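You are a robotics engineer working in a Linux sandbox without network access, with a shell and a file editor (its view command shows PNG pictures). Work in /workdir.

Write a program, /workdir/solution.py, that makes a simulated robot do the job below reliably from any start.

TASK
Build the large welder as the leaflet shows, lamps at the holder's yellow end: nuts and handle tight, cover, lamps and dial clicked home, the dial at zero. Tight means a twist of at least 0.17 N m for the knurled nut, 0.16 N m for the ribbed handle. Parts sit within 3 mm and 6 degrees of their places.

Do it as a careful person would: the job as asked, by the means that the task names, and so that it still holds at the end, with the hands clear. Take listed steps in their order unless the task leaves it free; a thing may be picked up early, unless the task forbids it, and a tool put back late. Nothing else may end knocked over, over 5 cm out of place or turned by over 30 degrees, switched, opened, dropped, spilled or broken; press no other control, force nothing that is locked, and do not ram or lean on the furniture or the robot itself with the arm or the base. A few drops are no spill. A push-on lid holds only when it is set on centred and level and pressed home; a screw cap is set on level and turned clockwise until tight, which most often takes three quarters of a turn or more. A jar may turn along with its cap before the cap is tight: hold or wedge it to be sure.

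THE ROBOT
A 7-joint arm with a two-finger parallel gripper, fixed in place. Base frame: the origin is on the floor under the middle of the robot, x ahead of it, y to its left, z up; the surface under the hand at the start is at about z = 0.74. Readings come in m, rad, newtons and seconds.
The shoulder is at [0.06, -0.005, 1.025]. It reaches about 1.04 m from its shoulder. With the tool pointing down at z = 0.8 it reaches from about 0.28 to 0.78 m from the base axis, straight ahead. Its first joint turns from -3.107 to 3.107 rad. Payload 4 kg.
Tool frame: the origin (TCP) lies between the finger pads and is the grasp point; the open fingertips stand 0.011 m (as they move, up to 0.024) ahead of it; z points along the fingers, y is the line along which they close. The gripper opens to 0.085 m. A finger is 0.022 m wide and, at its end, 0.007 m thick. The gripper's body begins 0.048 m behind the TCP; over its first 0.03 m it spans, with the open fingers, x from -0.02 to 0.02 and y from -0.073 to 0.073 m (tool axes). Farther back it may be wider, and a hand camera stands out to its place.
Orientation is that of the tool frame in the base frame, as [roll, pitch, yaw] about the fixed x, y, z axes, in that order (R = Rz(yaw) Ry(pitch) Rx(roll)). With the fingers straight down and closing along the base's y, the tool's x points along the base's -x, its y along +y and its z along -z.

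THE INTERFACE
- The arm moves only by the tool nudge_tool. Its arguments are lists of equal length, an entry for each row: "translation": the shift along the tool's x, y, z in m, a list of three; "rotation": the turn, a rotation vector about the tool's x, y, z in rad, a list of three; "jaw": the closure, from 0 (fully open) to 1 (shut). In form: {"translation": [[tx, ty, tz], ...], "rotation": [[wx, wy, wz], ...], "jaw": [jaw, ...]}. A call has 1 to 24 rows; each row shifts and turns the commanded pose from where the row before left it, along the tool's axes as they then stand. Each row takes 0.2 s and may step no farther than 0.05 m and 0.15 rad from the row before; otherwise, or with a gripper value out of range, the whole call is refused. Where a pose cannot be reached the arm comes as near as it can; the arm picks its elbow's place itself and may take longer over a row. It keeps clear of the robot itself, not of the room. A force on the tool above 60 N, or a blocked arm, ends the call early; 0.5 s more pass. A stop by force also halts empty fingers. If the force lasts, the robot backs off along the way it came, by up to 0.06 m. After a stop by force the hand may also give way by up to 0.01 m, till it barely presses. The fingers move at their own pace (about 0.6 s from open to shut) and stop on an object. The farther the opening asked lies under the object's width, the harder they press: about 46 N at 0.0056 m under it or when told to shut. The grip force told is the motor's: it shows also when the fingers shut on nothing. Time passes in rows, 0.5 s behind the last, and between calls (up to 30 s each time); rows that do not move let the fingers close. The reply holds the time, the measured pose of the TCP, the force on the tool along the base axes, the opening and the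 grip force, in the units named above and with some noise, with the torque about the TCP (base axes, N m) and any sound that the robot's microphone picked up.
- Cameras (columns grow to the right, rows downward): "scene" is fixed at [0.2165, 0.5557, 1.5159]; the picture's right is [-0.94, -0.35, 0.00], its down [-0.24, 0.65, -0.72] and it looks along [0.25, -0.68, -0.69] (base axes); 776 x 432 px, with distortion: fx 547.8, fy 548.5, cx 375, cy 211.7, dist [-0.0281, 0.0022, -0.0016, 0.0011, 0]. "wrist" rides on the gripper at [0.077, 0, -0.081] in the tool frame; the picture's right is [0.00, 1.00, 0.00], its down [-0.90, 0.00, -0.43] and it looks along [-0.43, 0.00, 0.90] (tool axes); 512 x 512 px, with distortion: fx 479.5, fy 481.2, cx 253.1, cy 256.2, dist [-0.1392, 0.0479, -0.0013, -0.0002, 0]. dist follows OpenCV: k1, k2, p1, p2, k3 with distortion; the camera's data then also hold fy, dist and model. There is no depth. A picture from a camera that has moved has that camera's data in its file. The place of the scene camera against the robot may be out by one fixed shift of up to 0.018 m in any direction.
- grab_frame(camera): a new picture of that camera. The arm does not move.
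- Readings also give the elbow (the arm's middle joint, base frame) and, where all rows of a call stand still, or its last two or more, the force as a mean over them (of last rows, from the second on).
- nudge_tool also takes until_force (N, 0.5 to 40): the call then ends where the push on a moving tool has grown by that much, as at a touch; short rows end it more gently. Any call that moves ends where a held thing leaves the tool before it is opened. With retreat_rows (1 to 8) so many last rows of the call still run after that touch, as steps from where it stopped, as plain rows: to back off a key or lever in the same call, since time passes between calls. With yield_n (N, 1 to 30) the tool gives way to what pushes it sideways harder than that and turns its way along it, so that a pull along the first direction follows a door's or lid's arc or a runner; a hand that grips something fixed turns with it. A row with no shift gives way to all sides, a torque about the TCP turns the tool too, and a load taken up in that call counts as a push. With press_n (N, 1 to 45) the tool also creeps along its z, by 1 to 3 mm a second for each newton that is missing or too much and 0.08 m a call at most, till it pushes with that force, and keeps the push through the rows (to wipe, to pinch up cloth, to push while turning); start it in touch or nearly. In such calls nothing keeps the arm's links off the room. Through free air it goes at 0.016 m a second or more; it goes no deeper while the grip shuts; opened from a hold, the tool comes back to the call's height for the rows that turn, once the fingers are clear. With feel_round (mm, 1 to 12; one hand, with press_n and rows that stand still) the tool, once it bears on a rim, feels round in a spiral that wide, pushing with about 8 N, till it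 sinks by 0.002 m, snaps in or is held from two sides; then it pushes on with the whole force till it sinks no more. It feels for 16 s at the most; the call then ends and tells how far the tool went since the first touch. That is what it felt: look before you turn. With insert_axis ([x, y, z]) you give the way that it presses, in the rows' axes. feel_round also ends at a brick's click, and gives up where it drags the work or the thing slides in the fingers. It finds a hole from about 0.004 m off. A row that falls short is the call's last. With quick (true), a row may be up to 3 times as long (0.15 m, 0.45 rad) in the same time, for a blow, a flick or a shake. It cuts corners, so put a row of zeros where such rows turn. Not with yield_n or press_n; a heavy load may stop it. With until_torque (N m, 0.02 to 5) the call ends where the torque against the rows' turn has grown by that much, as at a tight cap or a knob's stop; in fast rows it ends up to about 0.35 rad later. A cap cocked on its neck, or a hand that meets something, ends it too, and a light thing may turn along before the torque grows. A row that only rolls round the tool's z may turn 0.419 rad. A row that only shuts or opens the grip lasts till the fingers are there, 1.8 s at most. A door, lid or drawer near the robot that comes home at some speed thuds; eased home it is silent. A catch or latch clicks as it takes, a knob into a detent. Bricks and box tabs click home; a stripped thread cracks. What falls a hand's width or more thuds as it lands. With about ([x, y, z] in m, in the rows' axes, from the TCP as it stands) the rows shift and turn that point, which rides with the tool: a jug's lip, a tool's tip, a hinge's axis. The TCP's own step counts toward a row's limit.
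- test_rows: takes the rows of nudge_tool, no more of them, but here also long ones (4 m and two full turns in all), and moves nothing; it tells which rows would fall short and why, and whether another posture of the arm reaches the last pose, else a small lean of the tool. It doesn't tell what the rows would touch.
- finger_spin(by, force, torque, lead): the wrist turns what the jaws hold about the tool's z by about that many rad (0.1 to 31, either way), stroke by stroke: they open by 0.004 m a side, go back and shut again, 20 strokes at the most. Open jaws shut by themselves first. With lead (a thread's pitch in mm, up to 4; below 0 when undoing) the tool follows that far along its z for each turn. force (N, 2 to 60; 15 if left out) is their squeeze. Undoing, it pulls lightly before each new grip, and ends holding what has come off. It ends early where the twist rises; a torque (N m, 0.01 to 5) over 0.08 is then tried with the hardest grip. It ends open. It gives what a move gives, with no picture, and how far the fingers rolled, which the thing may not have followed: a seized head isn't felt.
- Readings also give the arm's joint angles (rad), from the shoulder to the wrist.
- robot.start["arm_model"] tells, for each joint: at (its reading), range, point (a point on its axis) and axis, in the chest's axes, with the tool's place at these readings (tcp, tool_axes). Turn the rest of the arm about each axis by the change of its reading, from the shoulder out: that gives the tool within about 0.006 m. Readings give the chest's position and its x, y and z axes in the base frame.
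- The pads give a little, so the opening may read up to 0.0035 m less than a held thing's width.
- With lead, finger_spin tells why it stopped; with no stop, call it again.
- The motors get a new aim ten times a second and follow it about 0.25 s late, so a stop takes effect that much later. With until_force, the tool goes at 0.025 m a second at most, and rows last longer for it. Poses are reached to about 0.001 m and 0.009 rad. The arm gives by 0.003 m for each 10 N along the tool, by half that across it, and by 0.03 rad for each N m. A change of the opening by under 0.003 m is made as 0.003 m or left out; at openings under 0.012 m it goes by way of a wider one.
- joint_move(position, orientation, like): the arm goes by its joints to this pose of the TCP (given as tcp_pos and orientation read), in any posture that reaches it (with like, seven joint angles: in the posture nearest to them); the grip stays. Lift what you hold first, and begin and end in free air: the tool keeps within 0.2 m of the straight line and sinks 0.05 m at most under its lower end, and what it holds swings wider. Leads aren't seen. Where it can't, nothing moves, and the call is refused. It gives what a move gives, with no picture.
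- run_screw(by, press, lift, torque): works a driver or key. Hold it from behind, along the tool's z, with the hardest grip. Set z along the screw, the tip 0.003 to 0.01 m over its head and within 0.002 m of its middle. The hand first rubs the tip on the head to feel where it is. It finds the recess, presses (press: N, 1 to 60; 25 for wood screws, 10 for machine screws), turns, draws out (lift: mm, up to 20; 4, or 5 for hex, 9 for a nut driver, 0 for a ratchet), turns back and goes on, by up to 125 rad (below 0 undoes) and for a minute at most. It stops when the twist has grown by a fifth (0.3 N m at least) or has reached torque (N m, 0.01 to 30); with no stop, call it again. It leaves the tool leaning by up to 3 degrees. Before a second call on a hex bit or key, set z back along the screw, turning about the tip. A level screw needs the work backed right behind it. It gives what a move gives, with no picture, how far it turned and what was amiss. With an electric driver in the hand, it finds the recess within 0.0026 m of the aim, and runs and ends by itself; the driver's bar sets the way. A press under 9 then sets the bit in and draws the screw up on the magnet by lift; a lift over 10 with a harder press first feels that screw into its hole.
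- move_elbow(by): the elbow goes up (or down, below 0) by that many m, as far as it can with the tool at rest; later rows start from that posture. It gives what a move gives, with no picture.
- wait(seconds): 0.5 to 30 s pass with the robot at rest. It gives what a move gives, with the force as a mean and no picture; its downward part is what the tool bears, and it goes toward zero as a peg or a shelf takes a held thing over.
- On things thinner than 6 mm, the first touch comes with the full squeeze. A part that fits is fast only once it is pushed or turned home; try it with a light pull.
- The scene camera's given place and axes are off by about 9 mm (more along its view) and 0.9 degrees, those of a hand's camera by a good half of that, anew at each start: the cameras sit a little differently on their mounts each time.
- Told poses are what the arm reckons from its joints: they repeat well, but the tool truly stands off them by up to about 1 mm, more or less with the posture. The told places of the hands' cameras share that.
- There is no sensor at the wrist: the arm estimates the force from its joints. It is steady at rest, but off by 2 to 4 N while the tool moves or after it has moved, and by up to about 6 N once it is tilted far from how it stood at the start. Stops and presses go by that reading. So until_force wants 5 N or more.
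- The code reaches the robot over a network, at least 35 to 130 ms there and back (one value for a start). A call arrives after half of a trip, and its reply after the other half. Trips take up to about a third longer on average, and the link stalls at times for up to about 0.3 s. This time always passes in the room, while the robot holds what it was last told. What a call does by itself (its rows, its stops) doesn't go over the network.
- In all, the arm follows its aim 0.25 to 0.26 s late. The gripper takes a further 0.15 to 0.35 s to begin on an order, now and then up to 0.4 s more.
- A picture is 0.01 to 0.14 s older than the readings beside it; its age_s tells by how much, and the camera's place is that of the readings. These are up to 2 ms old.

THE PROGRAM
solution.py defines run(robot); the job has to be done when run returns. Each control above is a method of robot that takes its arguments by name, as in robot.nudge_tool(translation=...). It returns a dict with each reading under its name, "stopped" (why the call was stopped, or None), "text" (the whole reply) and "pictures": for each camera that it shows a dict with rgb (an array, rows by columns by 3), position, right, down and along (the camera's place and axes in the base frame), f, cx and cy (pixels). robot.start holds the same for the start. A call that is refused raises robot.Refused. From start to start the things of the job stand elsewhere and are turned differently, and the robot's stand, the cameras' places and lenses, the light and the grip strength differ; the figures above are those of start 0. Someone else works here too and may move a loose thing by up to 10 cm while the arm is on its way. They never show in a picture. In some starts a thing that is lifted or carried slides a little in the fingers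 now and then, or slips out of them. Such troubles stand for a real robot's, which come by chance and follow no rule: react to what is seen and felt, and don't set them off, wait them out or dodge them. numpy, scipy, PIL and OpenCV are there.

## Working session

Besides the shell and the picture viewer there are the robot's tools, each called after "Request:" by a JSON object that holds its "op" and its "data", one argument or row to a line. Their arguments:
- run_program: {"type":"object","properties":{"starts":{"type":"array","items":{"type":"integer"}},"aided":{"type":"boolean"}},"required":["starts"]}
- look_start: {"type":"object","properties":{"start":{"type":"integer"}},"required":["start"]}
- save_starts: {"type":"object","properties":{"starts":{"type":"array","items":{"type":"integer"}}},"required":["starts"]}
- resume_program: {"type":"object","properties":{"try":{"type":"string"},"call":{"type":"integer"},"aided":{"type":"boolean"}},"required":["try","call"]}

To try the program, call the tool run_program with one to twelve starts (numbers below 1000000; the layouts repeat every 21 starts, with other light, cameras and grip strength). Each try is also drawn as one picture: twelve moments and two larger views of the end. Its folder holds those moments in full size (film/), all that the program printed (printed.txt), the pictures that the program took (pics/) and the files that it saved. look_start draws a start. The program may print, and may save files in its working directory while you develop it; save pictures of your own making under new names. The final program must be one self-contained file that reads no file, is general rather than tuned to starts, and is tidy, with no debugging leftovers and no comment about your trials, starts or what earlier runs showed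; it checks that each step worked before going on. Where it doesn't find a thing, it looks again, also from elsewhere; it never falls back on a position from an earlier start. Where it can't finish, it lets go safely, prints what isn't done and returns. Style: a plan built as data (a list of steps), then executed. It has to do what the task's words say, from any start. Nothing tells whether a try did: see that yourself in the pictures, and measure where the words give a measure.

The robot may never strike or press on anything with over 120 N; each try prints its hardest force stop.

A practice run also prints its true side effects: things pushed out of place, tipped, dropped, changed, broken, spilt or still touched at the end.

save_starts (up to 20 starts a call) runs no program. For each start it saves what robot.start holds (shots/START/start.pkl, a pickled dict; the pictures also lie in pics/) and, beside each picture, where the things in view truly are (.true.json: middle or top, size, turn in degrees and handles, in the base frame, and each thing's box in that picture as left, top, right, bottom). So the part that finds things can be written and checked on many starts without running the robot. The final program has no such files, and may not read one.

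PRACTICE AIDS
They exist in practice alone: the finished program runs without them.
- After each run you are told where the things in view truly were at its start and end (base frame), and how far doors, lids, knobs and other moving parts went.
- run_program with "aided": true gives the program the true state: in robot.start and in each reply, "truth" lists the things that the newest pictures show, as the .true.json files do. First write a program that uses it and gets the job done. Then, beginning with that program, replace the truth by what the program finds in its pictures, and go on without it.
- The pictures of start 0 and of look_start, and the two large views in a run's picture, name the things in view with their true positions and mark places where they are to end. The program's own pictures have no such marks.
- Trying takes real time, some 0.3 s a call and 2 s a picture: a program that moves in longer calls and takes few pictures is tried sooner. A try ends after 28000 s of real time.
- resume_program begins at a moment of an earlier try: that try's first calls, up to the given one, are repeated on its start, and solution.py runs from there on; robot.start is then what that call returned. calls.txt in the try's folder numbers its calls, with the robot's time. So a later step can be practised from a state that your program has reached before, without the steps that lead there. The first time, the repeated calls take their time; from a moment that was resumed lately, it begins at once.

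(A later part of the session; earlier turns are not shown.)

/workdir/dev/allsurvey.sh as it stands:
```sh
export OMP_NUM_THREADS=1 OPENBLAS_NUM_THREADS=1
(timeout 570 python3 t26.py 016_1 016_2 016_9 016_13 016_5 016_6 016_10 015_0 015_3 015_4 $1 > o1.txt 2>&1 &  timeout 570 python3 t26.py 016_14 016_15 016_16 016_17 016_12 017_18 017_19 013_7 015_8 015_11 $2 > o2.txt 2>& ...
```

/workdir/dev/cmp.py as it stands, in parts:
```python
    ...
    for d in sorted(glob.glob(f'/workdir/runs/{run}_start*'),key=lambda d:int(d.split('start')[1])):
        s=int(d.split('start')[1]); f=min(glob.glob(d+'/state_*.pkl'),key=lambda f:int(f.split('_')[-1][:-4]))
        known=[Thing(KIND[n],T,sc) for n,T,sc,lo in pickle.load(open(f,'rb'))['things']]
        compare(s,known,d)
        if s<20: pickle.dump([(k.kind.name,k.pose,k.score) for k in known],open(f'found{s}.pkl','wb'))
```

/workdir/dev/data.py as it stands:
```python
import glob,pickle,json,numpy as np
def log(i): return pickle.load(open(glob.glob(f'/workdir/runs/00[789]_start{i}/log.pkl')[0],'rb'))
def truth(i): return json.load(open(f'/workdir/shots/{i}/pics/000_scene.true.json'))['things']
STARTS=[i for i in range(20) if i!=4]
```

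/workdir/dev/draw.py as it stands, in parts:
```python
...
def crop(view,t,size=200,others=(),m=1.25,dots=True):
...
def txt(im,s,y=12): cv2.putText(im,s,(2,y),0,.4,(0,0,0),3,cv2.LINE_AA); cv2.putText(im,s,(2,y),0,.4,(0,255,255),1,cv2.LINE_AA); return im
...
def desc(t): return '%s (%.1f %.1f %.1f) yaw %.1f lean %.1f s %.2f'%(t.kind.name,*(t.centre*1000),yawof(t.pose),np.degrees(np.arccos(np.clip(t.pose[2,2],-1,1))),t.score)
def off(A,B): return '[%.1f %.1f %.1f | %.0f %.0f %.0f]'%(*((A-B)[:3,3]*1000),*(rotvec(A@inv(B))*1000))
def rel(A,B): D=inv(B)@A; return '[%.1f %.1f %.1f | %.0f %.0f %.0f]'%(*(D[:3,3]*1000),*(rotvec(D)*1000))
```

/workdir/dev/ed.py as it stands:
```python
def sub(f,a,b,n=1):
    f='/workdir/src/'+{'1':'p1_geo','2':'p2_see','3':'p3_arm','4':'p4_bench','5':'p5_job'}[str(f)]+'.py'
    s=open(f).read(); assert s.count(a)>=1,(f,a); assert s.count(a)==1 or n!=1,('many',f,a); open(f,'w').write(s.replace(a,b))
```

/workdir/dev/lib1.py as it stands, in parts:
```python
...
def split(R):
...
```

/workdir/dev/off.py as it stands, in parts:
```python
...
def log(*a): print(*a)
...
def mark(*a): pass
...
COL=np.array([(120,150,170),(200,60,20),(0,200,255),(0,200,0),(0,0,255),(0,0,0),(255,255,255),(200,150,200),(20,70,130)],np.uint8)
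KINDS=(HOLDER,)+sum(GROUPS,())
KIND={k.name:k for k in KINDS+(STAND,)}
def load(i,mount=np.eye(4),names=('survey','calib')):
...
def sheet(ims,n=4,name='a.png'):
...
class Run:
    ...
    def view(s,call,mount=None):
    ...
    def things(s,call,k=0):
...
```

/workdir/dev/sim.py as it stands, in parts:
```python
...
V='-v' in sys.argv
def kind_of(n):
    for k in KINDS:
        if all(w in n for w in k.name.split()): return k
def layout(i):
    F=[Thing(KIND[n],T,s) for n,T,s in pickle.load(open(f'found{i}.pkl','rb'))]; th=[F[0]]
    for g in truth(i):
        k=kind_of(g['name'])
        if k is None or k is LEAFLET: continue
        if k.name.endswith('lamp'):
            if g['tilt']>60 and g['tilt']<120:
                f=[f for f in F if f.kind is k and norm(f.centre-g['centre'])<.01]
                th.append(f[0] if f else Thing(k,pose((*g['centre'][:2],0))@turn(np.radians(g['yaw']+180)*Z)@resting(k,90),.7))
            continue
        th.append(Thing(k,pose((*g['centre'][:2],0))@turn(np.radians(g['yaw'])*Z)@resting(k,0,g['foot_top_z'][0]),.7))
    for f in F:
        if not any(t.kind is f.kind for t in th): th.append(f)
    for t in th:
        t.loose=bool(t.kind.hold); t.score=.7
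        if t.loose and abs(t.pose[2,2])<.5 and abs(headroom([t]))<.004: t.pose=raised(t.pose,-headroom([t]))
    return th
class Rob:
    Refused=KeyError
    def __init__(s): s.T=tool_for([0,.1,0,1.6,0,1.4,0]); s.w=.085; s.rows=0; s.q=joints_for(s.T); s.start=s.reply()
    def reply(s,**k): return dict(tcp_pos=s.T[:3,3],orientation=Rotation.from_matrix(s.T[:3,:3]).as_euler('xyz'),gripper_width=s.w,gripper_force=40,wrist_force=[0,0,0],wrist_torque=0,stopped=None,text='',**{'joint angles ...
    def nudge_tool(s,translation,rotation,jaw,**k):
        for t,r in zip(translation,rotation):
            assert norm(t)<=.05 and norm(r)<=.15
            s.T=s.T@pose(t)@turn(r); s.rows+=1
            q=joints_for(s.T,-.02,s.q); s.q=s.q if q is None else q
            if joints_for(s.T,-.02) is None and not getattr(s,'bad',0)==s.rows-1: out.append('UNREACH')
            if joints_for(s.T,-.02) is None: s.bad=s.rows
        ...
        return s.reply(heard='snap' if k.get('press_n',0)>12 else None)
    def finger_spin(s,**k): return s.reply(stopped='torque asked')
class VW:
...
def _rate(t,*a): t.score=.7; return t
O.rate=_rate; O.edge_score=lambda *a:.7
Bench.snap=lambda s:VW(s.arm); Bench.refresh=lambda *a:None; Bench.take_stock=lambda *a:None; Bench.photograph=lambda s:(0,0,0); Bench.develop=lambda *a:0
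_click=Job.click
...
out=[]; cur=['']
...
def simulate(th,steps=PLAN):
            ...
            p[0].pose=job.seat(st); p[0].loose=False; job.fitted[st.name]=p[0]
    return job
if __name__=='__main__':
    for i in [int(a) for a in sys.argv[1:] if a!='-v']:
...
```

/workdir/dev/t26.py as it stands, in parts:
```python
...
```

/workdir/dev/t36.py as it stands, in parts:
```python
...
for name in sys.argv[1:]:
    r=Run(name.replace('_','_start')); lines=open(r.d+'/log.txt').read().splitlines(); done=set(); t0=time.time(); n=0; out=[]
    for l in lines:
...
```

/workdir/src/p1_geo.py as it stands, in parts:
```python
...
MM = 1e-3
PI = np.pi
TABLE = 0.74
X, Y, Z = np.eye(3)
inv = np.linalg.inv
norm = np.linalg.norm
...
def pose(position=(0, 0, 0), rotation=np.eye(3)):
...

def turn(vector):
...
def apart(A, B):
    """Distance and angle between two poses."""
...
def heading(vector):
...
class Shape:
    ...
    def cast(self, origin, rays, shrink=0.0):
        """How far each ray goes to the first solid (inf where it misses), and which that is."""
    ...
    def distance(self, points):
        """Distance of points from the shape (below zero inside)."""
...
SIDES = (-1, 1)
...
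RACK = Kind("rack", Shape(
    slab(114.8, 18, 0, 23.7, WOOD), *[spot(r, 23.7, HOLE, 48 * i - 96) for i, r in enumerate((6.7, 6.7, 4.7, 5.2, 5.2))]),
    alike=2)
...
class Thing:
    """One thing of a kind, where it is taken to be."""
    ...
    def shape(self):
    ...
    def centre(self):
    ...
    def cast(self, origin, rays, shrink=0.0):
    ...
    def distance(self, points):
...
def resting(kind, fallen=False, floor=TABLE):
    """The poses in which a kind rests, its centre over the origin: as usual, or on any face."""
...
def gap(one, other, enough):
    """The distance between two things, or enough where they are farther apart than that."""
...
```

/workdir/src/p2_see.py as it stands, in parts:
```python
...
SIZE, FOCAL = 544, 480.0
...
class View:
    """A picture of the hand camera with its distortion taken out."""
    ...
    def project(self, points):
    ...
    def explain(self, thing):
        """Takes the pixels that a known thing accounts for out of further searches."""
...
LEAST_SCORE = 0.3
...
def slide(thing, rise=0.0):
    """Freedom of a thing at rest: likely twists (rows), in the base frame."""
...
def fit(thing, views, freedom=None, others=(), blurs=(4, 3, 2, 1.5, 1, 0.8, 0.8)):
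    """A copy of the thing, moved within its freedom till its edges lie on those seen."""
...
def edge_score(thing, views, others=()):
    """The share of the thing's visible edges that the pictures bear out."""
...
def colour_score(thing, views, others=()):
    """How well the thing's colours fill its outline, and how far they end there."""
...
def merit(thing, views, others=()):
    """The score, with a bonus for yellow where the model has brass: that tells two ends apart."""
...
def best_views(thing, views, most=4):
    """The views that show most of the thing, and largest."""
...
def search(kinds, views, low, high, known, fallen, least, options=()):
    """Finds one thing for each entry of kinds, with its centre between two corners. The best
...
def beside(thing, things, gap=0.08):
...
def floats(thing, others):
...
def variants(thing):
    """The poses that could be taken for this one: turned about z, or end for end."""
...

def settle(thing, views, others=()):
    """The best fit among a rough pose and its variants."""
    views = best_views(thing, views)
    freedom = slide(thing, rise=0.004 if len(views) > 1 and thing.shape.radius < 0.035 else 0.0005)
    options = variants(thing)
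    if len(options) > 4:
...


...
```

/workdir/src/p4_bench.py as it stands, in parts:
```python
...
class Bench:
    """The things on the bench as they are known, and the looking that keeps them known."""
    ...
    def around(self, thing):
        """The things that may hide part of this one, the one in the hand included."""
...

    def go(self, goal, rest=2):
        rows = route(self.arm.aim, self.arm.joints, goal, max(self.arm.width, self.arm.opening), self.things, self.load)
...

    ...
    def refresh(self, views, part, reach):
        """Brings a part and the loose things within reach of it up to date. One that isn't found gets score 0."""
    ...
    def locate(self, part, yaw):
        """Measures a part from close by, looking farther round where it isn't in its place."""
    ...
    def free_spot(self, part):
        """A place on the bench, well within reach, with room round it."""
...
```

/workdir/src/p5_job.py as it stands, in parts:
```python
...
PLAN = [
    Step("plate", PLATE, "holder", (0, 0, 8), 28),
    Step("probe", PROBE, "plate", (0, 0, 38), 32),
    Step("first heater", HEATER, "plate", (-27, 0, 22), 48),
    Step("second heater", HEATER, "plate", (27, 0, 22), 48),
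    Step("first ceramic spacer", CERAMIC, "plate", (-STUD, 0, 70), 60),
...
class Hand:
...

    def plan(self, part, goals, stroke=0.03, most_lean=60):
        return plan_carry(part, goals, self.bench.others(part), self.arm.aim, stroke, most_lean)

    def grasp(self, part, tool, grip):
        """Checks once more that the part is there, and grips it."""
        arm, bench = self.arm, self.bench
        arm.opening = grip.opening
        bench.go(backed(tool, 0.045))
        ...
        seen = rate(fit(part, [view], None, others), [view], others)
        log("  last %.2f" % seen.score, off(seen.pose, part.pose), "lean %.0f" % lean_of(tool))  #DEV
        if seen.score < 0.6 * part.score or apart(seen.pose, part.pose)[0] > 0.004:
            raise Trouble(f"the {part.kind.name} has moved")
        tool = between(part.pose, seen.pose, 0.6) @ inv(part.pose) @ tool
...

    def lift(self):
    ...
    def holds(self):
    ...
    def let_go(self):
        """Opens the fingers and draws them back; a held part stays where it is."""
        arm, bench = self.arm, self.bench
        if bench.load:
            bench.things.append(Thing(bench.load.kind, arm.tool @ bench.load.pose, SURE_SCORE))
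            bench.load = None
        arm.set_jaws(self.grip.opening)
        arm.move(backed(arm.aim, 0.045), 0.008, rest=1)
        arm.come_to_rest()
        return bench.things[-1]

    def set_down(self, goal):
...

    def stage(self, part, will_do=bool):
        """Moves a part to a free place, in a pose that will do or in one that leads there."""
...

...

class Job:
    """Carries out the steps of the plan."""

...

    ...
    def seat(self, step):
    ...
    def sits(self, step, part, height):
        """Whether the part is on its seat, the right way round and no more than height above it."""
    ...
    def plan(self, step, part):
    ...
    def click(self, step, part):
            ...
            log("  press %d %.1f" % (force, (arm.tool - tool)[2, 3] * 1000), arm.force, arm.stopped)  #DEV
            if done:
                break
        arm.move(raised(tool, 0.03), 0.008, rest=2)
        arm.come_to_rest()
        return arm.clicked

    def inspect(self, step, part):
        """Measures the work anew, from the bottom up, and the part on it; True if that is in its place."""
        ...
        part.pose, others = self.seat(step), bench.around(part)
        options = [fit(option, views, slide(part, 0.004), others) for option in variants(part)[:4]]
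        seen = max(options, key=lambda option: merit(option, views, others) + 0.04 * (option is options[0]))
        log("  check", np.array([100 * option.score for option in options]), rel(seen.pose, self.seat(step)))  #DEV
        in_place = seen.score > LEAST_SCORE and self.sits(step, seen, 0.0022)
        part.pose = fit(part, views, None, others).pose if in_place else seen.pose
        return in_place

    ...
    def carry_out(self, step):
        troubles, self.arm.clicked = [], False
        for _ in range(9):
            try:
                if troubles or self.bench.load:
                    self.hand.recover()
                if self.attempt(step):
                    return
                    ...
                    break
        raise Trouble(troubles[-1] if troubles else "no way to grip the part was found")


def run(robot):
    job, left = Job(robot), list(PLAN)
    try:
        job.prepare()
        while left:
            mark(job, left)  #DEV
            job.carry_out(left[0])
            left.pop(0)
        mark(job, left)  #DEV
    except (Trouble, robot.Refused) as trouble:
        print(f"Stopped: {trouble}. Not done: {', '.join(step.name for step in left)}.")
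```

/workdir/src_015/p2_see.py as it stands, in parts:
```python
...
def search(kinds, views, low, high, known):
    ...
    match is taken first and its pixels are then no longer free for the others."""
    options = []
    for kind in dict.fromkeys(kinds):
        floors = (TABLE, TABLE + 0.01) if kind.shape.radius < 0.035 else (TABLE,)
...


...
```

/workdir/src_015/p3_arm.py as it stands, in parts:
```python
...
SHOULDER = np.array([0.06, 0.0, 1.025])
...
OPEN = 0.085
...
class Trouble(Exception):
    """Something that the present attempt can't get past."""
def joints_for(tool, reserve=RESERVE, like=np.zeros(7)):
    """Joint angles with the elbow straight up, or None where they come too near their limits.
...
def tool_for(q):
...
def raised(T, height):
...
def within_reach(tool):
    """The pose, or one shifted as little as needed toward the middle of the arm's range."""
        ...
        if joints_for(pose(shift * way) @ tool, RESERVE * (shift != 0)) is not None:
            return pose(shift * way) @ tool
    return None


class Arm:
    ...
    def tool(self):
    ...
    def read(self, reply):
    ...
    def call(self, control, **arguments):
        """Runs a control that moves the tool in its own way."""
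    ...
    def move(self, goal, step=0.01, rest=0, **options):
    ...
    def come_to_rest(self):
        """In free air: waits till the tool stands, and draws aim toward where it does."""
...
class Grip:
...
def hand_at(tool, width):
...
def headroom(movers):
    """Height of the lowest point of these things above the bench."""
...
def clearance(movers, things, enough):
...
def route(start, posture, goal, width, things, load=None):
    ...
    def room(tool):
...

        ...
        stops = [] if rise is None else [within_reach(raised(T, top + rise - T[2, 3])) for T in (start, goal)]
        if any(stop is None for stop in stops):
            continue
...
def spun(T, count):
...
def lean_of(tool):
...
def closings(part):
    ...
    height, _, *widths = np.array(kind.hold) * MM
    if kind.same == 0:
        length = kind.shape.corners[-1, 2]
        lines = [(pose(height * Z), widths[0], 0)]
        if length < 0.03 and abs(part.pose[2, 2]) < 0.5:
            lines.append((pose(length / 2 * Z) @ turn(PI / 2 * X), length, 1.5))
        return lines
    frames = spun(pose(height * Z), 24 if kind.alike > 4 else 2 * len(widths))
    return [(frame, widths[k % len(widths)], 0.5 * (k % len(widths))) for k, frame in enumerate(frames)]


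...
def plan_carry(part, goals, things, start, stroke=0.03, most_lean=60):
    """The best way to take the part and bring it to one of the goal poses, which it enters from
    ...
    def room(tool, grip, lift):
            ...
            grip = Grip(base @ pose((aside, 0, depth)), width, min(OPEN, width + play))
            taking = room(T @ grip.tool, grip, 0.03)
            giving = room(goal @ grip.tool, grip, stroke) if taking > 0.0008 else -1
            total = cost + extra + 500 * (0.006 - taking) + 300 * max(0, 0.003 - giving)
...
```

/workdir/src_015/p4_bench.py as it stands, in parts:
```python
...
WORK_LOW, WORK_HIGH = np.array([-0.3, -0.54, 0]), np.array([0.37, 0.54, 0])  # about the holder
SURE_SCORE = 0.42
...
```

```bash
cd /workdir/dev && export OMP_NUM_THREADS=1 OPENBLAS_NUM_THREADS=1 && cat > t37.py <<'E'
from cmp import *
import off as O; O.log=lambda *a:None
ims=[]
for a in sys.argv[1:]:
    name,c=a.split(':'); c=int(c); r=Run(name.replace('_','_start')); cs=[x for x in r.at if x<=c][-2:]
    V=[r.view(x) for x in cs]; b=Bench(None); b.things=r.things(cs[-1]); b.holder=b.things[0]
    v=V[-1]; part=min([t for t in b.things if t.loose],key=lambda t:norm(v.project(t.centre)-271.5)); b.refresh(V,part,.06)
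    o=beside(part,b.things); V=[r.view(x) for x in cs]
    print(a,desc(part),'c %.2f e %.2f'%(colour_score(part,V,o),edge_score(part,V,o)))
    for v in V: ims.append(txt(crop(v,part,250,o,1.5),a))
    cx,cy=v.project(part.centre); h=1.5*part.shape.radius*FOCAL/((part.centre-v.eye)@v.pose[:3,2]); k=125/h
    ims.append(cv2.warpAffine(COL[v.labels],np.array([[k,0,125-k*cx],[0,k,125-k*cy]]),(250,250),flags=cv2.INTER_NEAREST))
sheet(ims,6)
E
python3 t37.py 015_8:150 015_11:198 015_4:148 015_11:420 015_0:307 015_0:315
```

```text
015_8:150 ceramic spacer (409.8 32.4 751.7) yaw 0.0 lean 0.0 s 0.48 c 0.53 e 0.78
015_11:198 ceramic spacer (352.7 -102.7 751.7) yaw 0.0 lean 0.0 s 0.49 c 0.56 e 0.75
015_4:148 ceramic spacer (396.0 -62.1 751.7) yaw 0.0 lean 0.0 s 0.48 c 0.58 e 0.68
015_11:420 thermostat (446.2 -117.4 759.0) yaw 176.5 lean 0.0 s 0.51 c 0.61 e 0.75
015_0:307 thermostat (597.0 -65.6 833.6) yaw -42.1 lean 89.5 s 0.65 c 0.56 e 0.37
015_0:315 thermostat (441.1 -39.4 758.0) yaw -150.3 lean 79.6 s 0.50 c 0.73 e 0.49
```

View /workdir/view/a.png

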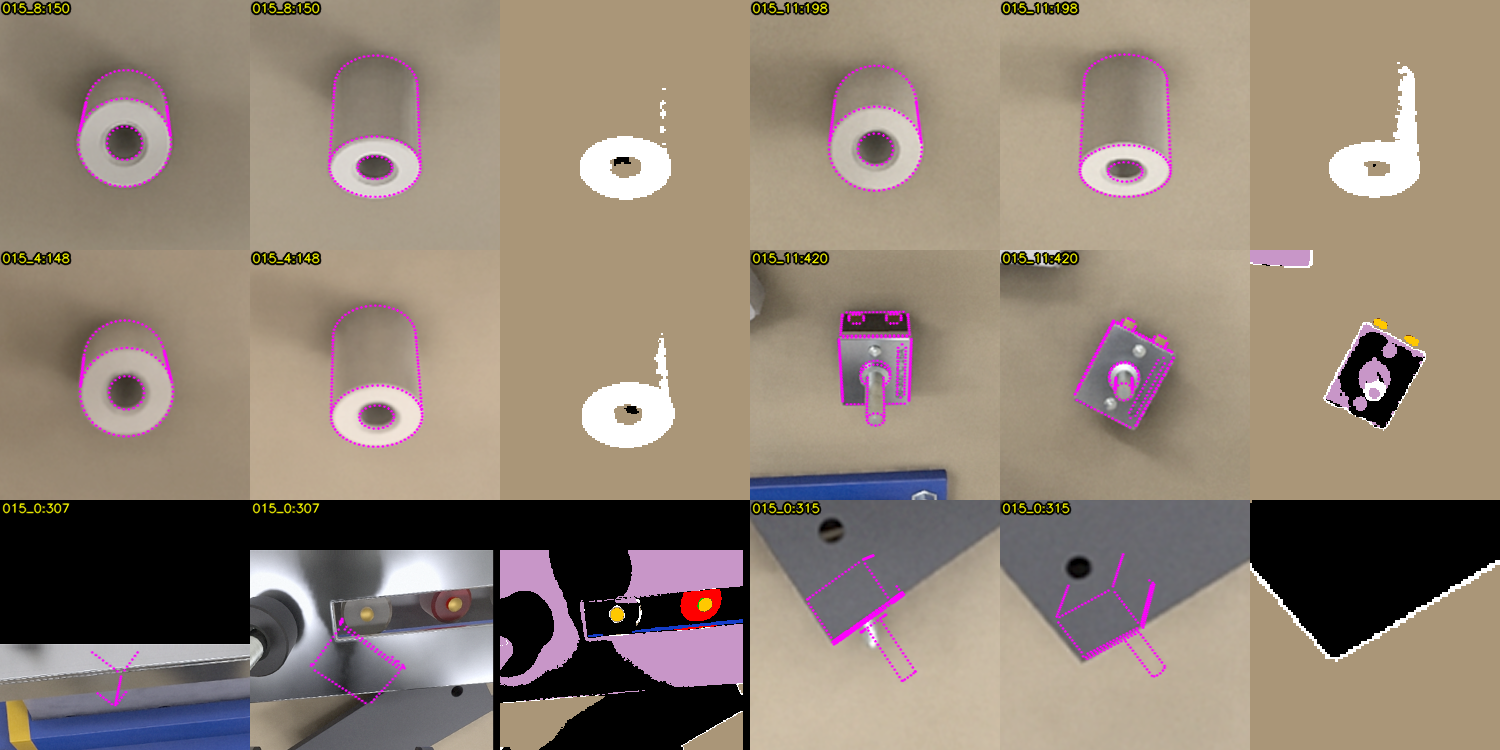

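```bash
cd /workdir/dev && export OMP_NUM_THREADS=1 OPENBLAS_NUM_THREADS=1 && python3 - <<'E'
from ed import sub
sub(2,"SUITS[WHITE, GREY] = 0.5\n","SUITS[WHITE, [GREY, BENCH]] = 0.5, 0.3\n")
sub(2,'''    options = list(options)
    for kind in''','''    options = list(options)
    for kind in''')
sub(2,'''                options.append(settle(guess, views, beside(guess, known)))
    options = [option for option in options if all(other.distance([option.centre])[0] > -0.003 for other in known)]
''','''                seen = settle(guess, views, beside(guess, known))
                options += [seen] * all(not sunk(seen, other) for other in known if other.kind is not RACK)
''')
sub(2,'''def overlap(one, other):''','''def sunk(thing, other):
    """Whether the other one is in the way of the plumb line through the thing."""
    half = thing.centre[2] - TABLE - headroom([thing])
    return other.cast(thing.centre + (half - 0.001) * Z, -Z[None])[0][0] < 2 * half - 0.006


def overlap(one, other):''')
E
cat > t38.py <<'E'
# statistics of colour and edge scores of true and false options in the surveys (all-faces round forced with one part left out)
from cmp import *
import off as O; O.log=lambda *a:None
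R=[]
for name in sys.argv[1:]:
    r=Run(name.replace('_','_start')); s=int(name.split('_')[1])
    f=min(glob.glob(r.d+'/state_*.pkl'),key=lambda f:int(f.split('_')[-1][:-4])); S=pickle.load(open(f,'rb'))
    V=[r.view(q['n'][1],S['mount']) for q in r.rec[:22]]
    T=[Thing(KIND[n],P,sc) for n,P,sc in pickle.load(open(f'found{s}.pkl','rb'))]
    for t in T:
        if t.kind.hold:
            B=best_views(t,V); o=beside(t,T); R.append((s,t.kind.name,1,colour_score(t,B,o),edge_score(t,B,o)))
    for v in V:
        for t in T: v.explain(t)
    K=[k for k in KINDS if k.hold]
    for k in K[s%3::3]:
        free=[v.free.copy() for v in V]
        ex=View.explain; View.explain=lambda *a:None
        for t in search([k]*2,V,T[0].centre+WORK_LOW,T[0].centre+WORK_HIGH,T,True,.2):
            B=best_views(t,V); o=beside(t,T); R.append((s,k.name,0,colour_score(t,B,o),edge_score(t,B,o),t.centre))
        View.explain=ex
    pickle.dump(R,open('stat_%s.pkl'%sys.argv[1],'wb'))
E
(timeout 560 python3 t38.py 016_1 016_2 016_9 016_13 016_5 016_6 016_10 015_0 015_3 015_4 > o1.txt 2>&1 & timeout 560 python3 t38.py 016_14 016_15 016_16 016_17 016_12 017_18 017_19 013_7 015_8 015_11 > o2.txt 2>&1; wait); cat o1.txt o2.txt | tail -5; python3 - <<'E'
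import pickle,numpy as np
R=pickle.load(open('stat_016_1.pkl','rb'))+pickle.load(open('stat_016_14.pkl','rb'))
print(sorted({r[0] for r in R}))
for k in dict.fromkeys(r[1] for r in R):
    t=np.array([r[3:5] for r in R if r[1]==k and r[2]]); f=sorted([r for r in R if r[1]==k and not r[2]],key=lambda r:-r[3]*r[4]**.5)[:3]
    w=t[np.argsort(t[:,0]*t[:,1])[:3]]
    print('%-18s true med c%.2f e%.2f worst %s | false %s'%(k,*np.median(t,0),' '.join('%.2f/%.2f'%tuple(x) for x in w),' '.join('%.2f/%.2f(%d)'%(r[3],r[4],r[0]) for r in f)))
E
```

```text
[0, 1, 2, 3, 4, 5, 6, 7, 8, 9, 10, 11, 12, 13, 14, 15, 16, 17, 18, 19]
handle             true med c0.99 e0.74 worst 0.94/0.67 0.96/0.66 0.97/0.66 | false 
mounting flange    true med c0.98 e0.79 worst 0.97/0.76 0.98/0.75 0.96/0.77 | false 0.55/0.39(11) 0.54/0.35(8) 0.44/0.50(5)
heat shield        true med c0.91 e0.81 worst 0.82/0.77 0.80/0.79 0.89/0.76 | false 0.59/0.52(18) 0.59/0.52(18) 0.55/0.40(3)
cover              true med c0.81 e0.80 worst 0.76/0.61 0.76/0.78 0.81/0.73 | false 
heating plate      true med c0.84 e0.73 worst 0.69/0.70 0.79/0.72 0.79/0.73 | false 0.45/0.50(19) 0.44/0.37(1) 0.47/0.30(16)
cooler             true med c0.90 e0.80 worst 0.80/0.79 0.83/0.78 0.83/0.79 | false 0.74/0.49(17) 0.71/0.53(5) 0.72/0.51(17)
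cartridge heater   true med c0.81 e0.71 worst 0.68/0.67 0.75/0.61 0.71/0.66 | false 0.82/0.51(7) 0.75/0.47(19) 0.70/0.51(19)
thermostat         true med c0.73 e0.76 worst 0.62/0.66 0.61/0.74 0.65/0.73 | false 0.58/0.66(0) 0.58/0.66(18) 0.60/0.61(12)
knurled nut        true med c0.90 e0.81 worst 0.74/0.70 0.71/0.75 0.73/0.74 | false 0.42/0.58(16) 0.41/0.58(7) 0.31/0.42(4)
white lamp         true med c0.86 e0.69 worst 0.78/0.64 0.79/0.68 0.81/0.68 | false 0.48/0.53(8) 0.45/0.55(11) 0.43/0.55(17)
dial               true med c0.77 e0.82 worst 0.72/0.75 0.71/0.76 0.76/0.77 | false 0.63/0.77(0) 0.65/0.70(6) 0.62/0.76(9)
short spacer       true med c0.81 e0.80 worst 0.74/0.77 0.79/0.73 0.74/0.79 | false 0.49/0.67(5) 0.49/0.60(17) 0.49/0.58(11)
ceramic spacer     true med c0.83 e0.77 worst 0.66/0.77 0.71/0.75 0.75/0.71 | false 0.41/0.48(15) 0.44/0.36(3) 0.45/0.35(6)
red lamp           true med c0.79 e0.71 worst 0.57/0.76 0.69/0.67 0.72/0.64 | false 0.36/0.64(16) 0.36/0.55(4) 0.34/0.60(1)
temperature probe  true med c0.67 e0.77 worst 0.55/0.75 0.56/0.77 0.61/0.73 | false 
```

```bash
cd /workdir/dev && export OMP_NUM_THREADS=1 OPENBLAS_NUM_THREADS=1 && python3 - <<'E'
from ed import sub
sub(2,"    thing.score = colour_score(thing, views, others) * np.sqrt(edge_score(thing, views, others)) if views else 0.0",
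      "    thing.score = 1.15 * colour_score(thing, views, others) * edge_score(thing, views, others) if views else 0.0")
E
cat > t39.py <<'E'
# replay of the inspections
from cmp import *
import off as O
L=[]; O.log=lambda *a:L.append(a)
res={}
for name in sys.argv[1:]:
    r=Run(name.replace('_','_start')); lines=open(r.d+'/log.txt').read().splitlines(); st=None
    for l in lines:
        w=l.split()
        if ' == ' in l: st=l.split('== ')[1].split(' cpu')[0]; S=pickle.load(open(r.d+'/state_%s.pkl'%w[0],'rb'))
        if len(w)>2 and w[2]=='check':
            c=int(w[0]); cs=[x for x in r.at if x<=c][-2:]; V=[r.view(x) for x in cs]
            step=[s for s in PLAN if s.name==st][0]; job=Job.__new__(Job); b=job.bench=Bench(None); b.things=r.things(cs[-1]); b.holder=b.things[0]
            job.arm=b.arm=type('A',(),{})(); b.look=lambda *a:V
            old=[Thing(KIND[n],P) for n,P,_,_ in S['things']]
            job.fitted={k:min([t for t in b.things if t.kind is old[i].kind],key=lambda t:norm(t.centre-old[i].centre)) for k,i in S['fitted'].items()}
            part=b.things[-1] if b.things[-1].kind is step.kind else None
            L.clear(); ok=job.inspect(step,part); ck=[a for a in L if 'check' in a[0]][0]; o=b.around(part)
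            res.setdefault(st,[]).append('%s%s e%.2f'%('' if ok else '!',np.round(ck[1][:2]).astype(int),edge_score(part,V,o)))
for k,v in res.items(): print('%-22s'%k,' '.join(v))
E
timeout 560 python3 t39.py 015_8 015_11 015_4 015_3 015_0
```

```text
plate                  [74] e0.80 [79] e0.78 [68] e0.73 [71] e0.77 [71] e0.79
probe                  [82] e0.80 [82] e0.81 [76] e0.76 [77] e0.77 [79] e0.79
first heater           [80] e0.74 [78] e0.71 [69] e0.65 [67] e0.66 [75] e0.70
second heater          [80] e0.73 [79] e0.72 [72] e0.67 [74] e0.69 [79] e0.72
first ceramic spacer   [77] e0.76 [74] e0.73 [66] e0.63 [67] e0.67 [71] e0.72
second ceramic spacer  [83] e0.75 [80] e0.74 [75] e0.69 [79] e0.74 [76] e0.73
heat shield            [87] e0.84 [85] e0.83 [79] e0.76 [82] e0.81 [84] e0.83
first short spacer     [88] e0.81 [84] e0.78 [82] e0.77 [84] e0.79 [86] e0.79
second short spacer    [89] e0.82 [79] e0.81 [80] e0.79 [81] e0.80 [86] e0.80
flange                 [90 67] e0.80 [89 71] e0.79 [85 64] e0.76 [88 66] e0.78
first nut              [78] e0.80 [82] e0.80 [78] e0.75 [77] e0.78
second nut             [77] e0.82 [78] e0.80 [69] e0.75 [77] e0.82
thermostat             [84 40] e0.79 [79 39] e0.75 [76 34] e0.70
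cooler                 [89 43] e0.81 [89 49] e0.81 [82 37] e0.73
cover                  [79 42] e0.81 [78 43] e0.78 [79 40] e0.82
dial                   [63 62] e0.75 [68 69] e0.75 [68 68] e0.74
white lamp             [41 16] e0.72 [42 17] e0.69 [35 15] e0.63
red lamp               [62 24] e0.68 [61 24] e0.66 [58 20] e0.62
handle                 [90 79] e0.78 [92 80] e0.80 [86 69] e0.76 [76 65] e0.67 [75 64] e0.65 [73 64] e0.65 [77 64] e0.67
```

```bash
cd /workdir/dev && export OMP_NUM_THREADS=1 OPENBLAS_NUM_THREADS=1 && python3 - <<'E'
from ed import sub
sub(2,'''def settle(thing, views, others=()):
    """The best fit among a rough pose and its variants."""
    views = best_views(thing, views)
    freedom = slide(thing, rise=0.004 if len(views) > 1 and thing.shape.radius < 0.035 else 0.0005)
''','''def settle(thing, views, others=(), rise=0.0005):
    """The best fit among a rough pose and its variants."""
    views = best_views(thing, views)
    freedom = slide(thing, 0.004 if len(views) > 1 and thing.shape.radius < 0.035 else rise)
''')
sub(3,'''    if kind.same == 0:
        length = kind.shape.corners[-1, 2]
        lines = [(pose(height * Z), widths[0], 0)]
        if length < 0.03 and abs(part.pose[2, 2]) < 0.5:
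            lines.append((pose(length / 2 * Z) @ turn(PI / 2 * X), length, 1.5))
        return lines
    frames = spun(pose(height * Z), 24 if kind.alike > 4 else 2 * len(widths))
    return [(frame, widths[k % len(widths)], 0.5 * (k % len(widths))) for k, frame in enumerate(frames)]
''','''    frames = spun(pose(height * Z), 1 if kind.same == 0 else 24 if kind.alike > 4 else 2 * len(widths))
    lines = [(frame, widths[k % len(widths)], 0.5 * (k % len(widths))) for k, frame in enumerate(frames)]
    length = kind.shape.high[0 if kind.same else slice(None), 2].max()
    if length < (0.075 if kind.same else 0.03) and abs(part.pose[2, 2]) < 0.5:
        lines += [(pose(length / 2 * Z) @ turn(side * PI / 2 * X), length, 1.5) for side in SIDES]
    return lines
''')
sub(3,'''    options = []
    for (frame, width, extra), tilt in''','''    def embraces(grip):
        key = grip.tool.tobytes()
        if key not in rooms:
            rooms[key] = clearance(hand_at(grip.tool, grip.width + 0.007), [Thing(part.kind, np.eye(4))], 0.002) > 0.001
        return rooms[key]

    options = []
    for (frame, width, extra), tilt in''')
sub(3,'''            taking = room(T @ grip.tool, grip, 0.03)
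''','''            taking = room(T @ grip.tool, grip, 0.03) if embraces(grip) else -1
''')
# ---- p5
sub(5,'''    def plan(self, part, goals, stroke=0.03, most_lean=60):
        return plan_carry(part, goals, self.bench.others(part), self.arm.aim, stroke, most_lean)
''','''    def plan(self, part, goals, stroke=0.03, most_lean=60):
        """A way to carry the part to one of the goals; None if there is none or something lies on it."""
        others, lifted = self.bench.others(self.subject), Thing(part.kind, raised(part.pose, 0.008))
        if any(other.loose and gap(lifted, other, 0.001) < -0.003 for other in others):
            return None
        return plan_carry(part, goals, others, self.arm.aim, stroke, most_lean)
''')
E
grep -n "others(part)\|def plan\|self.plan" ../src/p5_job.py
```

```text
52:    def plan(self, part, goals, stroke=0.03, most_lean=60):
165:            plan = self.plan(part, goals)
172:            will_do = partial(self.plan, goals=goals)
228:    def plan(self, step, part):
325:        plan = self.plan(step, part)
330:            plan = self.plan(step, part)
332:                hand.free_up(part, partial(self.plan, step))
```

```bash
cd /workdir/dev && export OMP_NUM_THREADS=1 OPENBLAS_NUM_THREADS=1 && python3 - <<'E'
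from ed import sub
sub(5,'''    def plan(self, part, goals, stroke=0.03, most_lean=60):
        """A way to carry the part to one of the goals; None if there is none or something lies on it."""
        others, lifted = self.bench.others(self.subject), Thing(part.kind, raised(part.pose, 0.008))
        if any(other.loose and gap(lifted, other, 0.001) < -0.003 for other in others):
            return None
        return plan_carry(part, goals, others, self.arm.aim, stroke, most_lean)
''','''    def plan(self, part, source, goals, stroke=0.03, most_lean=60):
        """A way to carry the part from source to one of the goals; None if there is none or something lies on it."""
        others, lifted = self.bench.others(part), Thing(part.kind, raised(source, 0.008))
        if any(other.loose and gap(lifted, other, 0.001) < -0.003 for other in others):
            return None
        return plan_carry(Thing(part.kind, source), goals, others, self.arm.aim, stroke, most_lean)
''')
sub(5,'''        log("  last %.2f" % seen.score, off(seen.pose, part.pose), "lean %.0f" % lean_of(tool))  #DEV
        if seen.score < 0.6 * part.score or apart(seen.pose, part.pose)[0] > 0.004:
''','''        log("  last %.2f e%.2f" % (seen.score / part.score, edge_score(seen, [view], others)), off(seen.pose, part.pose), "lean %.0f" % lean_of(tool))  #DEV
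        there = seen.score > 0.6 * part.score or edge_score(seen, [view], others) > 0.5
        if not there or apart(seen.pose, part.pose)[0] > 0.004:
''')
sub(5,'''        """Opens the fingers and draws them back; a held part stays where it is."""
        arm, bench = self.arm, self.bench
        if bench.load:
            bench.things.append(Thing(bench.load.kind, arm.tool @ bench.load.pose, SURE_SCORE))
            bench.load = None
''','''        """Opens the fingers and draws them back; a held part stays where it is."""
        arm, bench = self.arm, self.bench
        if bench.load:
            bench.unload(arm.tool @ bench.load.pose, SURE_SCORE)
''')
sub(5,"        return bench.things[-1]\n","        return bench.latest\n")
sub(4,'''    def go(self, goal, rest=2):''','''    def unload(self, at, score):
        """Notes that the thing in the hand has left it."""
        self.latest, self.load = Thing(self.load.kind, at, score), None
        self.things.append(self.latest)

    def go(self, goal, rest=2):''')
s=open('/workdir/src/p5_job.py').read()
a=s.index('    def stage(self'); b=s.index('class Job:')
s=s[:a]+'''    def stage(self, part, will_do):
        """Moves a part to a free place, in a pose that will do or in one that leads there."""
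        kind, spot = part.kind, pose(self.bench.free_spot(part))
        if not self.plan(part, part.pose, [part.pose]):
            return False
        rests = [T @ rest for rest in resting(kind, part.fallen) if rest[2, 2] > -0.5 for T in spun(spot, 12)]
        for _ in range(3):
            suits = [bool(will_do(rest)) for rest in rests]
            goals = [T for rest in itertools.compress(rests, suits) for T in spun(rest, 1 if kind.same else 2)]
            rests = [rest for rest, good in zip(rests, suits) if not good]
            plan = self.plan(part, part.pose, goals)
            if plan:
                log("  STAGE", desc(Thing(part.kind, plan[2])))  #DEV
                self.grasp(part, *plan[:2])
                self.lift()
                self.set_down(plan[2])
                return True
            will_do = partial(self.plan, part, goals=goals)
        return False

    def free_up(self, part, will_do):
        """Does something about a part that can't be fitted from where it is."""
        bench = self.bench
        if self.stage(part, will_do):
            return
        for other in sorted(beside(part, bench.things, 0.04), key=lambda other: gap(part, other, 0.05)):
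            if other.loose and bench.locate(other, heading(other.centre - SHOULDER)) and self.stage(other, np.any):
                return
        raise Trouble(f"the {part.kind.name} can't be gripped where it is")

    def put_aside(self):
        """Sets the held part down at a free place, turning it as little as may be."""
        load = self.bench.load
        held = Thing(load.kind, self.arm.aim @ load.pose)
        spot = pose(self.bench.free_spot(held))
        rests = [T @ S for rest in resting(load.kind, True) for S in spun(rest, 1 if load.kind.same else 24) for T in spun(spot, 12)]
        for rest in sorted(rests, key=lambda rest: apart(rest, held.pose)[1] + 2 * Thing(load.kind, rest).fallen):
            tool = rest @ inv(load.pose)
            if joints_for(tool) is not None and headroom(hand_at(tool, self.grip.width)) > 0:
                return self.set_down(rest)
        raise Trouble(f"the {load.kind.name} can't be set down")

    def recover(self, seat):
        """Gets back to an empty hand, clear of the work, and looks for a part that has slipped out of it."""
        arm, bench = self.arm, self.bench
        lost = bench.load and not self.holds() and Thing(bench.load.kind, arm.tool @ bench.load.pose)
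        if lost:
            below = pose(lost.centre * (1, 1, 0)) @ resting(lost.kind)[0]
            bench.unload(seat if norm((lost.pose - seat)[:2, 3]) < 0.006 else below, 0)
            arm.opening = self.grip.opening
        arm.move(within_reach(raised(arm.aim, np.clip(TABLE + 0.32 - arm.aim[2, 3], 0, 0.06))), 0.008, rest=2)
        arm.come_to_rest()
        if lost:
            arm.call("wait", seconds=2)
            bench.locate(bench.latest, heading(lost.centre - SHOULDER))
        elif bench.load:
            self.put_aside()


'''+s[b:]
open('/workdir/src/p5_job.py','w').write(s)
sub(5,'''    def plan(self, step, part):
        goals = spun(raised(self.seat(step), step.proud * MM * bool(step.twist)), step.kind.same or 24)
        return self.hand.plan(part, goals, step.stroke * MM + 0.01, 0 if step.twist else 60)
''','''    def plan(self, step, part, source):
        """A way to fit the part straight from source, or None. One that has fallen is stood up first."""
        if Thing(part.kind, source).fallen:
            return None
        goals = spun(raised(self.seat(step), step.proud * MM * bool(step.twist)), step.kind.same or 24)
        return self.hand.plan(part, source, goals, step.stroke * MM + 0.01, 0 if step.twist else 60)
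''')
sub(5,"        plan = self.plan(step, part)\n        if not bench.locate","        plan = self.plan(step, part, part.pose)\n        if not bench.locate")
sub(5,"            plan = self.plan(step, part)\n","            plan = self.plan(step, part, part.pose)\n")
sub(5,"partial(self.plan, step))","partial(self.plan, step, part))")
sub(5,'''        options = [fit(option, views, slide(part, 0.004), others) for option in variants(part)[:4]]
        seen = max(options, key=lambda option: merit(option, views, others) + 0.04 * (option is options[0]))
        log("  check", np.array([100 * option.score for option in options]), rel(seen.pose, self.seat(step)))  #DEV
        in_place = seen.score > LEAST_SCORE and self.sits(step, seen, 0.0022)
''','''        seen = settle(part, views, others, rise=0.004)
        log("  check", np.array([100 * seen.score, 100 * edge_score(seen, views, others)]), rel(seen.pose, self.seat(step)))  #DEV
        in_place = edge_score(seen, views, others) > 0.45 and self.sits(step, seen, 0.0022)
''')
sub(5,'''        for _ in range(9):
            try:
                if troubles or self.bench.load:
                    self.hand.recover()
''','''        for _ in range(12):
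            try:
                if troubles:
                    self.hand.recover(self.seat(step))
''')
sub(5,'''        raise Trouble(troubles[-1] if troubles else "no way to grip the part was found")
''','''        raise Trouble(troubles[-1] if troubles else "no way to grip the part was found")

    def withdraw(self):
        """Sets down what is still in the hand and takes the hand up, clear of the work."""
        if self.bench.load and self.hand.holds():
            self.hand.recover(np.eye(4))
        self.bench.load, self.arm.opening = None, OPEN
        self.bench.go(tool_for([heading(self.arm.aim[:3, 3] - SHOULDER), 0.1, 0, 1.5, 0, PI - 1.6, 0]))
''')
sub(5,'''        mark(job, left)  #DEV
    except (Trouble, robot.Refused) as trouble:
        print(f"Stopped: {trouble}. Not done: {', '.join(step.name for step in left)}.")''','''        mark(job, left)  #DEV
    except (Trouble, robot.Refused) as trouble:
        print(f"Stopped: {trouble}. Not done: {', '.join(step.name for step in left)}.")
    try:
        job.withdraw()
    except (Trouble, robot.Refused) as trouble:
        print(f"The hand stays where it is: {trouble}.")''')
sub(5,'''            if done:
                break
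        arm.move(raised(tool, 0.03)''','''            if done:
                break
        if not arm.clicked:
            arm.move(raised(arm.aim, -0.003), 0.001)
        arm.move(raised(tool, 0.03)''')
E
sed -n '/def push/,/def come_to_rest/p' ../src/p3_arm.py; python3 s.py 015 8 cover 1 | tail -12
```

```text
    def push(self, force, rows=2, **options):
        """Presses straight down, where the tool stands."""
        attitude = self.aim[:3, :3]
        self.follow([self.aim] * rows, press_n=force, insert_axis=(-attitude[2]).tolist(), **options)
        self.aim, self.aim_known = pose(self.tool[:3, 3], attitude), False

    def come_to_rest(self):
 432 hand [0.0 0.0 0.0 e 0.69
 432 base [-0.0 -0.0 0.0 | 0 0 0] arm [0.4 -0.0 -0.3 | 2 -2 1]
 434 down 1.1 [0.2 -0.4 1.1 | -2 -1 2] [1.1 0.3 6.4]
 439 touch 0.8
 440 press 15 0.2 [-2.1 1.1 15.2] 
 441 EXTRA heard snap
 441 press 25 -0.5 [-2.6 4.4 24.5] 
 442 press 35 -0.5 [-4.1 5.5 34.6] 
 449 rebase plate [0.3 -0.2 0.0 | -0 -0 2]
 449 rebase flange [-0.1 -0.1 0.0 | -0 0 -2]
 449 rebase thermostat [0.0 0.2 0.0 | -0 -0 -0]
 449 check [76.3 48.9] [0.0 -0.1 -0.1 | 0 -0 0]
```

```bash
cd /workdir/dev && export OMP_NUM_THREADS=1 OPENBLAS_NUM_THREADS=1 && python3 - <<'E'
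from ed import sub
sub(5,'''            self.hand.recover(np.eye(4))
        self.bench.load, self.arm.opening = None, OPEN
''','''            self.hand.put_aside()
        self.bench.load = None
''')
sub(3,'''            return pose(shift * way) @ tool
    return None
''','''            return pose(shift * way) @ tool
    return tool
''')
sub(3,'''        if any(stop is None for stop in stops):''','''        if any(joints_for(stop, 0) is None for stop in stops):''')
s=open('sim.py').read()
a=s.index('def kind_of'); b=s.index('class Rob')
s=s[:a]+'''def layout(i):
    th=[Thing(KIND[n],T,.7) for n,T,s in pickle.load(open(f'found{i}.pkl','rb'))]
    for t in th:
        t.loose=bool(t.kind.hold)
        if t.loose and .004<headroom([t]) and floats(t,[o for o in th if o is not t]): t.pose=raised(t.pose,-headroom([t]))
    return th
'''+s[b:]
s=s.replace("O.rate=_rate;","O.rate=_rate; O.settle=lambda t,*a,**k:Thing(t.kind,t.pose,.7);")
s=s.replace("    def finger_spin","    def wait(s,**k): return s.reply()\n    def finger_spin")
s=s.replace("Bench.refresh=lambda *a:None;","Bench.refresh=lambda s,v,p,r:setattr(p,'score',.7);")
s=s.replace("Bench.take_stock=lambda *a:None;","Bench.take_stock=lambda s,v:[setattr(t,'score',.7) for t in s.things];")
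s=s.replace("    return job\n","    try: job.withdraw()\n    except Trouble as e: out.append('WITHDRAW '+str(e))\n    return job\n")
open('sim.py','w').write(s)
E
bash allsurvey.sh
```

```text
016_1 36s MISS [] 
016_2 27s MISS [] 
016_9 37s MISS [] 
016_13 28s MISS [] cartrid 0.53
016_5 31s MISS [] 
016_6 26s MISS [] 
016_10 23s MISS [] 
015_0 27s MISS [] red lam 0.53
     red panel lamp [762.  23. 748.] -90.0 90 -> red lamp (758.5 22.7 758.7) yaw 91.7 lean 90.0 s 0.53
015_3 30s MISS [] 
015_4 29s MISS [] 
016_14 22s MISS [] cartrid 0.53 tempera 0.51
     long-spindle thermostat [ 461. -123.  759.] 7.0 0 -> thermostat (458.5 -123.3 759.0) yaw -173.7 lean 0.0 s 0.57
016_15 31s MISS [] red lam 0.50
     ceramic spacer [790. 165. 752.] 65.0 0 -> ceramic spacer (787.2 165.8 751.7) yaw 0.0 lean 0.0 s 0.80
016_16 29s MISS [] 
016_17 30s MISS [] 
016_12 21s MISS [] 
017_18 30s MISS [] 
017_19 24s MISS [] 
013_7 26s MISS [] 
015_8 26s MISS [] 
015_11 26s MISS [] 
```

```bash
cd /workdir/dev && export OMP_NUM_THREADS=1 OPENBLAS_NUM_THREADS=1 && (timeout 1500 python3 sim.py -v 0 1 2 3 4 5 6 7 8 9 > s1.txt 2>&1 & timeout 1500 python3 sim.py -v 10 11 12 13 14 15 16 17 18 19 > s2.txt 2>&1 &) ; sleep 560; cat s1.txt s2.txt | cut -c1-400
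```

```text
0 140s 2920 1heater:15; 2nut:stage(knur); 2nut:15; thermos:!the thermostat can't be gripped where it is; FAIL thermostat (527.7 -45.7 759.0) yaw 87.9 lean 0.0; cooler:30; cooler:!there is no clear way for the hand; white l:stage; white l:60; red lam:stage; red lam:60; handle:stage; handle:30; handle:stage; handle:30
1 78s 2601 1short :15; 2short :stage(red ); 1nut:stage(knur); 1nut:15; cooler:30; dial:45; red lam:stage; red lam:60; handle:stage; handle:45
2 48s 2627 2short :30; 1nut:stage(knur); 1nut:15; cooler:30; dial:39; white l:stage; white l:60; handle:stage; handle:30
3 66s 2724 2nut:stage(hand); 2nut:30; 2nut:stage(knur); 2nut:15; thermos:15; cooler:15; dial:30; white l:!the white lamp can't be gripped where it is; FAIL white lamp (624.9 -104.2 747.5) yaw -149.5 lean 90.0; red lam:stage; red lam:60; handle:stage; handle:30
4 79s 2628 1nut:stage(knur); 1nut:15; dial:26; white l:stage; white l:60; red lam:stage; red lam:60; handle:!the handle can't be gripped where it is; FAIL handle (671.9 -597.6 756.2) yaw 74.4 lean 90.0
5 54s 2480 2short :15; flange:45; dial:15; white l:stage; white l:15; white l:60; red lam:!the red lamp can't be gripped where it is; FAIL red lamp (710.5 -7.6 747.5) yaw -129.9 lean 90.0; handle:stage; handle:45
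6 70s 2527 dial:15; white l:stage; white l:60; red lam:stage; red lam:60; handle:!the handle can't be gripped where it is; FAIL handle (599.8 -537.8 756.2) yaw 56.0 lean 90.0
10 66s 2739 1short :15; cooler:stage; cooler:45; white l:stage; white l:15; white l:60; red lam:stage; red lam:60; handle:stage; handle:30
11 63s 2567 1nut:stage(knur); 1nut:15; thermos:15; dial:15; white l:!the white lamp can't be gripped where it is; FAIL white lamp (754.7 -111.0 747.5) yaw 179.5 lean 90.0; red lam:stage; red lam:60; handle:stage; handle:33
12 83s 2823 2cerami:15; 1nut:stage(knur); 1nut:15; dial:60; white l:stage; white l:60; red lam:stage; red lam:60; handle:stage; handle:33; handle:stage; handle:30
13 63s 2643 thermos:15; white l:stage; white l:15; white l:60; red lam:stage; red lam:60; handle:stage; handle:stage; handle:30
14 33s 2648 1heater:15; 1nut:stage(knur); 1nut:15; thermos:15; dial:15; white l:stage(red ); white l:!the white lamp can't be gripped where it is; FAIL white lamp (631.7 -32.7 747.5) yaw -171.5 lean 90.0; red lam:60; handle:stage; handle:45
15 159s 2519 1cerami:15; dial:15; white l:stage; white l:60; red lam:!the red lamp can't be gripped where it is; FAIL red lamp (578.3 131.7 752.0) yaw 180.0 lean 180.0; handle:stage; handle:15; handle:stage; handle:30
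16 76s 2656 2nut:stage(knur); 2nut:30; dial:stage; dial:45; white l:stage; white l:60; red lam:stage; red lam:60; handle:!the handle can't be gripped where it is; FAIL handle (589.1 -701.9 756.2) yaw -136.1 lean 90.0
```

```bash
cd /workdir/dev && export OMP_NUM_THREADS=1 OPENBLAS_NUM_THREADS=1 && pkill -f sim.py; python3 - <<'E'
from ed import sub
sub(5,'''        if not self.plan(part, part.pose, [part.pose]):
            return False
''','')
sub(5,'''            plan = self.plan(part, part.pose, goals)
            if plan:''','''            if not goals:
                break
            plan = self.plan(part, part.pose, goals)
            if plan:''')
E
(timeout 1500 python3 sim.py -v 3 4 5 6 7 8 9 0 > s1.txt 2>&1 & timeout 1500 python3 sim.py -v 11 14 15 16 17 18 19 > s2.txt 2>&1 &) ; sleep 570; cat s1.txt s2.txt | cut -c1-400
```

```text
3 71s 2698 2nut:stage(knur); 2nut:15; thermos:15; cooler:15; dial:30; white l:stage; white l:15; white l:60; red lam:stage; red lam:60; handle:stage; handle:45
4 79s 2733 1nut:stage(knur); 1nut:15; dial:26; white l:stage; white l:60; red lam:stage; red lam:60; handle:stage; handle:33
5 164s 2480 2short :15; flange:45; dial:15; white l:stage; white l:15; white l:60; red lam:!the red lamp can't be gripped where it is; FAIL red lamp (710.5 -7.6 747.5) yaw -129.9 lean 90.0; handle:stage; handle:45
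6 65s 2636 dial:15; white l:stage; white l:60; red lam:stage; red lam:60; handle:stage; handle:33
7 77s 2770 2nut:stage(knur); 2nut:15; thermos:11; cooler:16; dial:15; white l:stage; white l:60; red lam:stage; red lam:60; handle:stage; handle:30; handle:stage; handle:30
8 73s 2728 2nut:stage(knur); 2nut:15; cooler:45; dial:15; white l:stage; white l:15; white l:60; red lam:stage; red lam:60; handle:stage; handle:30
11 74s 2650 1nut:stage(knur); 1nut:15; thermos:15; dial:15; white l:stage; white l:15; white l:60; red lam:stage; red lam:60; handle:stage; handle:33
14 66s 2739 1heater:15; 1nut:stage(knur); 1nut:15; thermos:15; dial:15; white l:stage; white l:15; white l:60; red lam:stage; red lam:60; handle:stage; handle:45
15 150s 2519 1cerami:15; dial:15; white l:stage; white l:60; red lam:!the red lamp can't be gripped where it is; FAIL red lamp (578.3 131.7 752.0) yaw 180.0 lean 180.0; handle:stage; handle:15; handle:stage; handle:30
16 74s 2841 2nut:stage(knur); 2nut:30; dial:stage; dial:45; white l:stage; white l:60; red lam:stage; red lam:60; handle:stage; handle:30; handle:stage; handle:30
17 58s 2748 1heater:15; 1nut:stage(knur); 1nut:15; cover:6; dial:45; white l:stage; white l:15; white l:60; handle:stage; handle:45; handle:stage; handle:30
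18 98s 2357 probe:15; 1cerami:30; 2cerami:15; 1short :15; 2short :15; thermos:15; cover:30; dial:15; white l:!the white lamp can't be gripped where it is; FAIL white lamp (692.0 26.1 747.5) yaw -32.4 lean 90.0; red lam:60; handle:stage; handle:30
```

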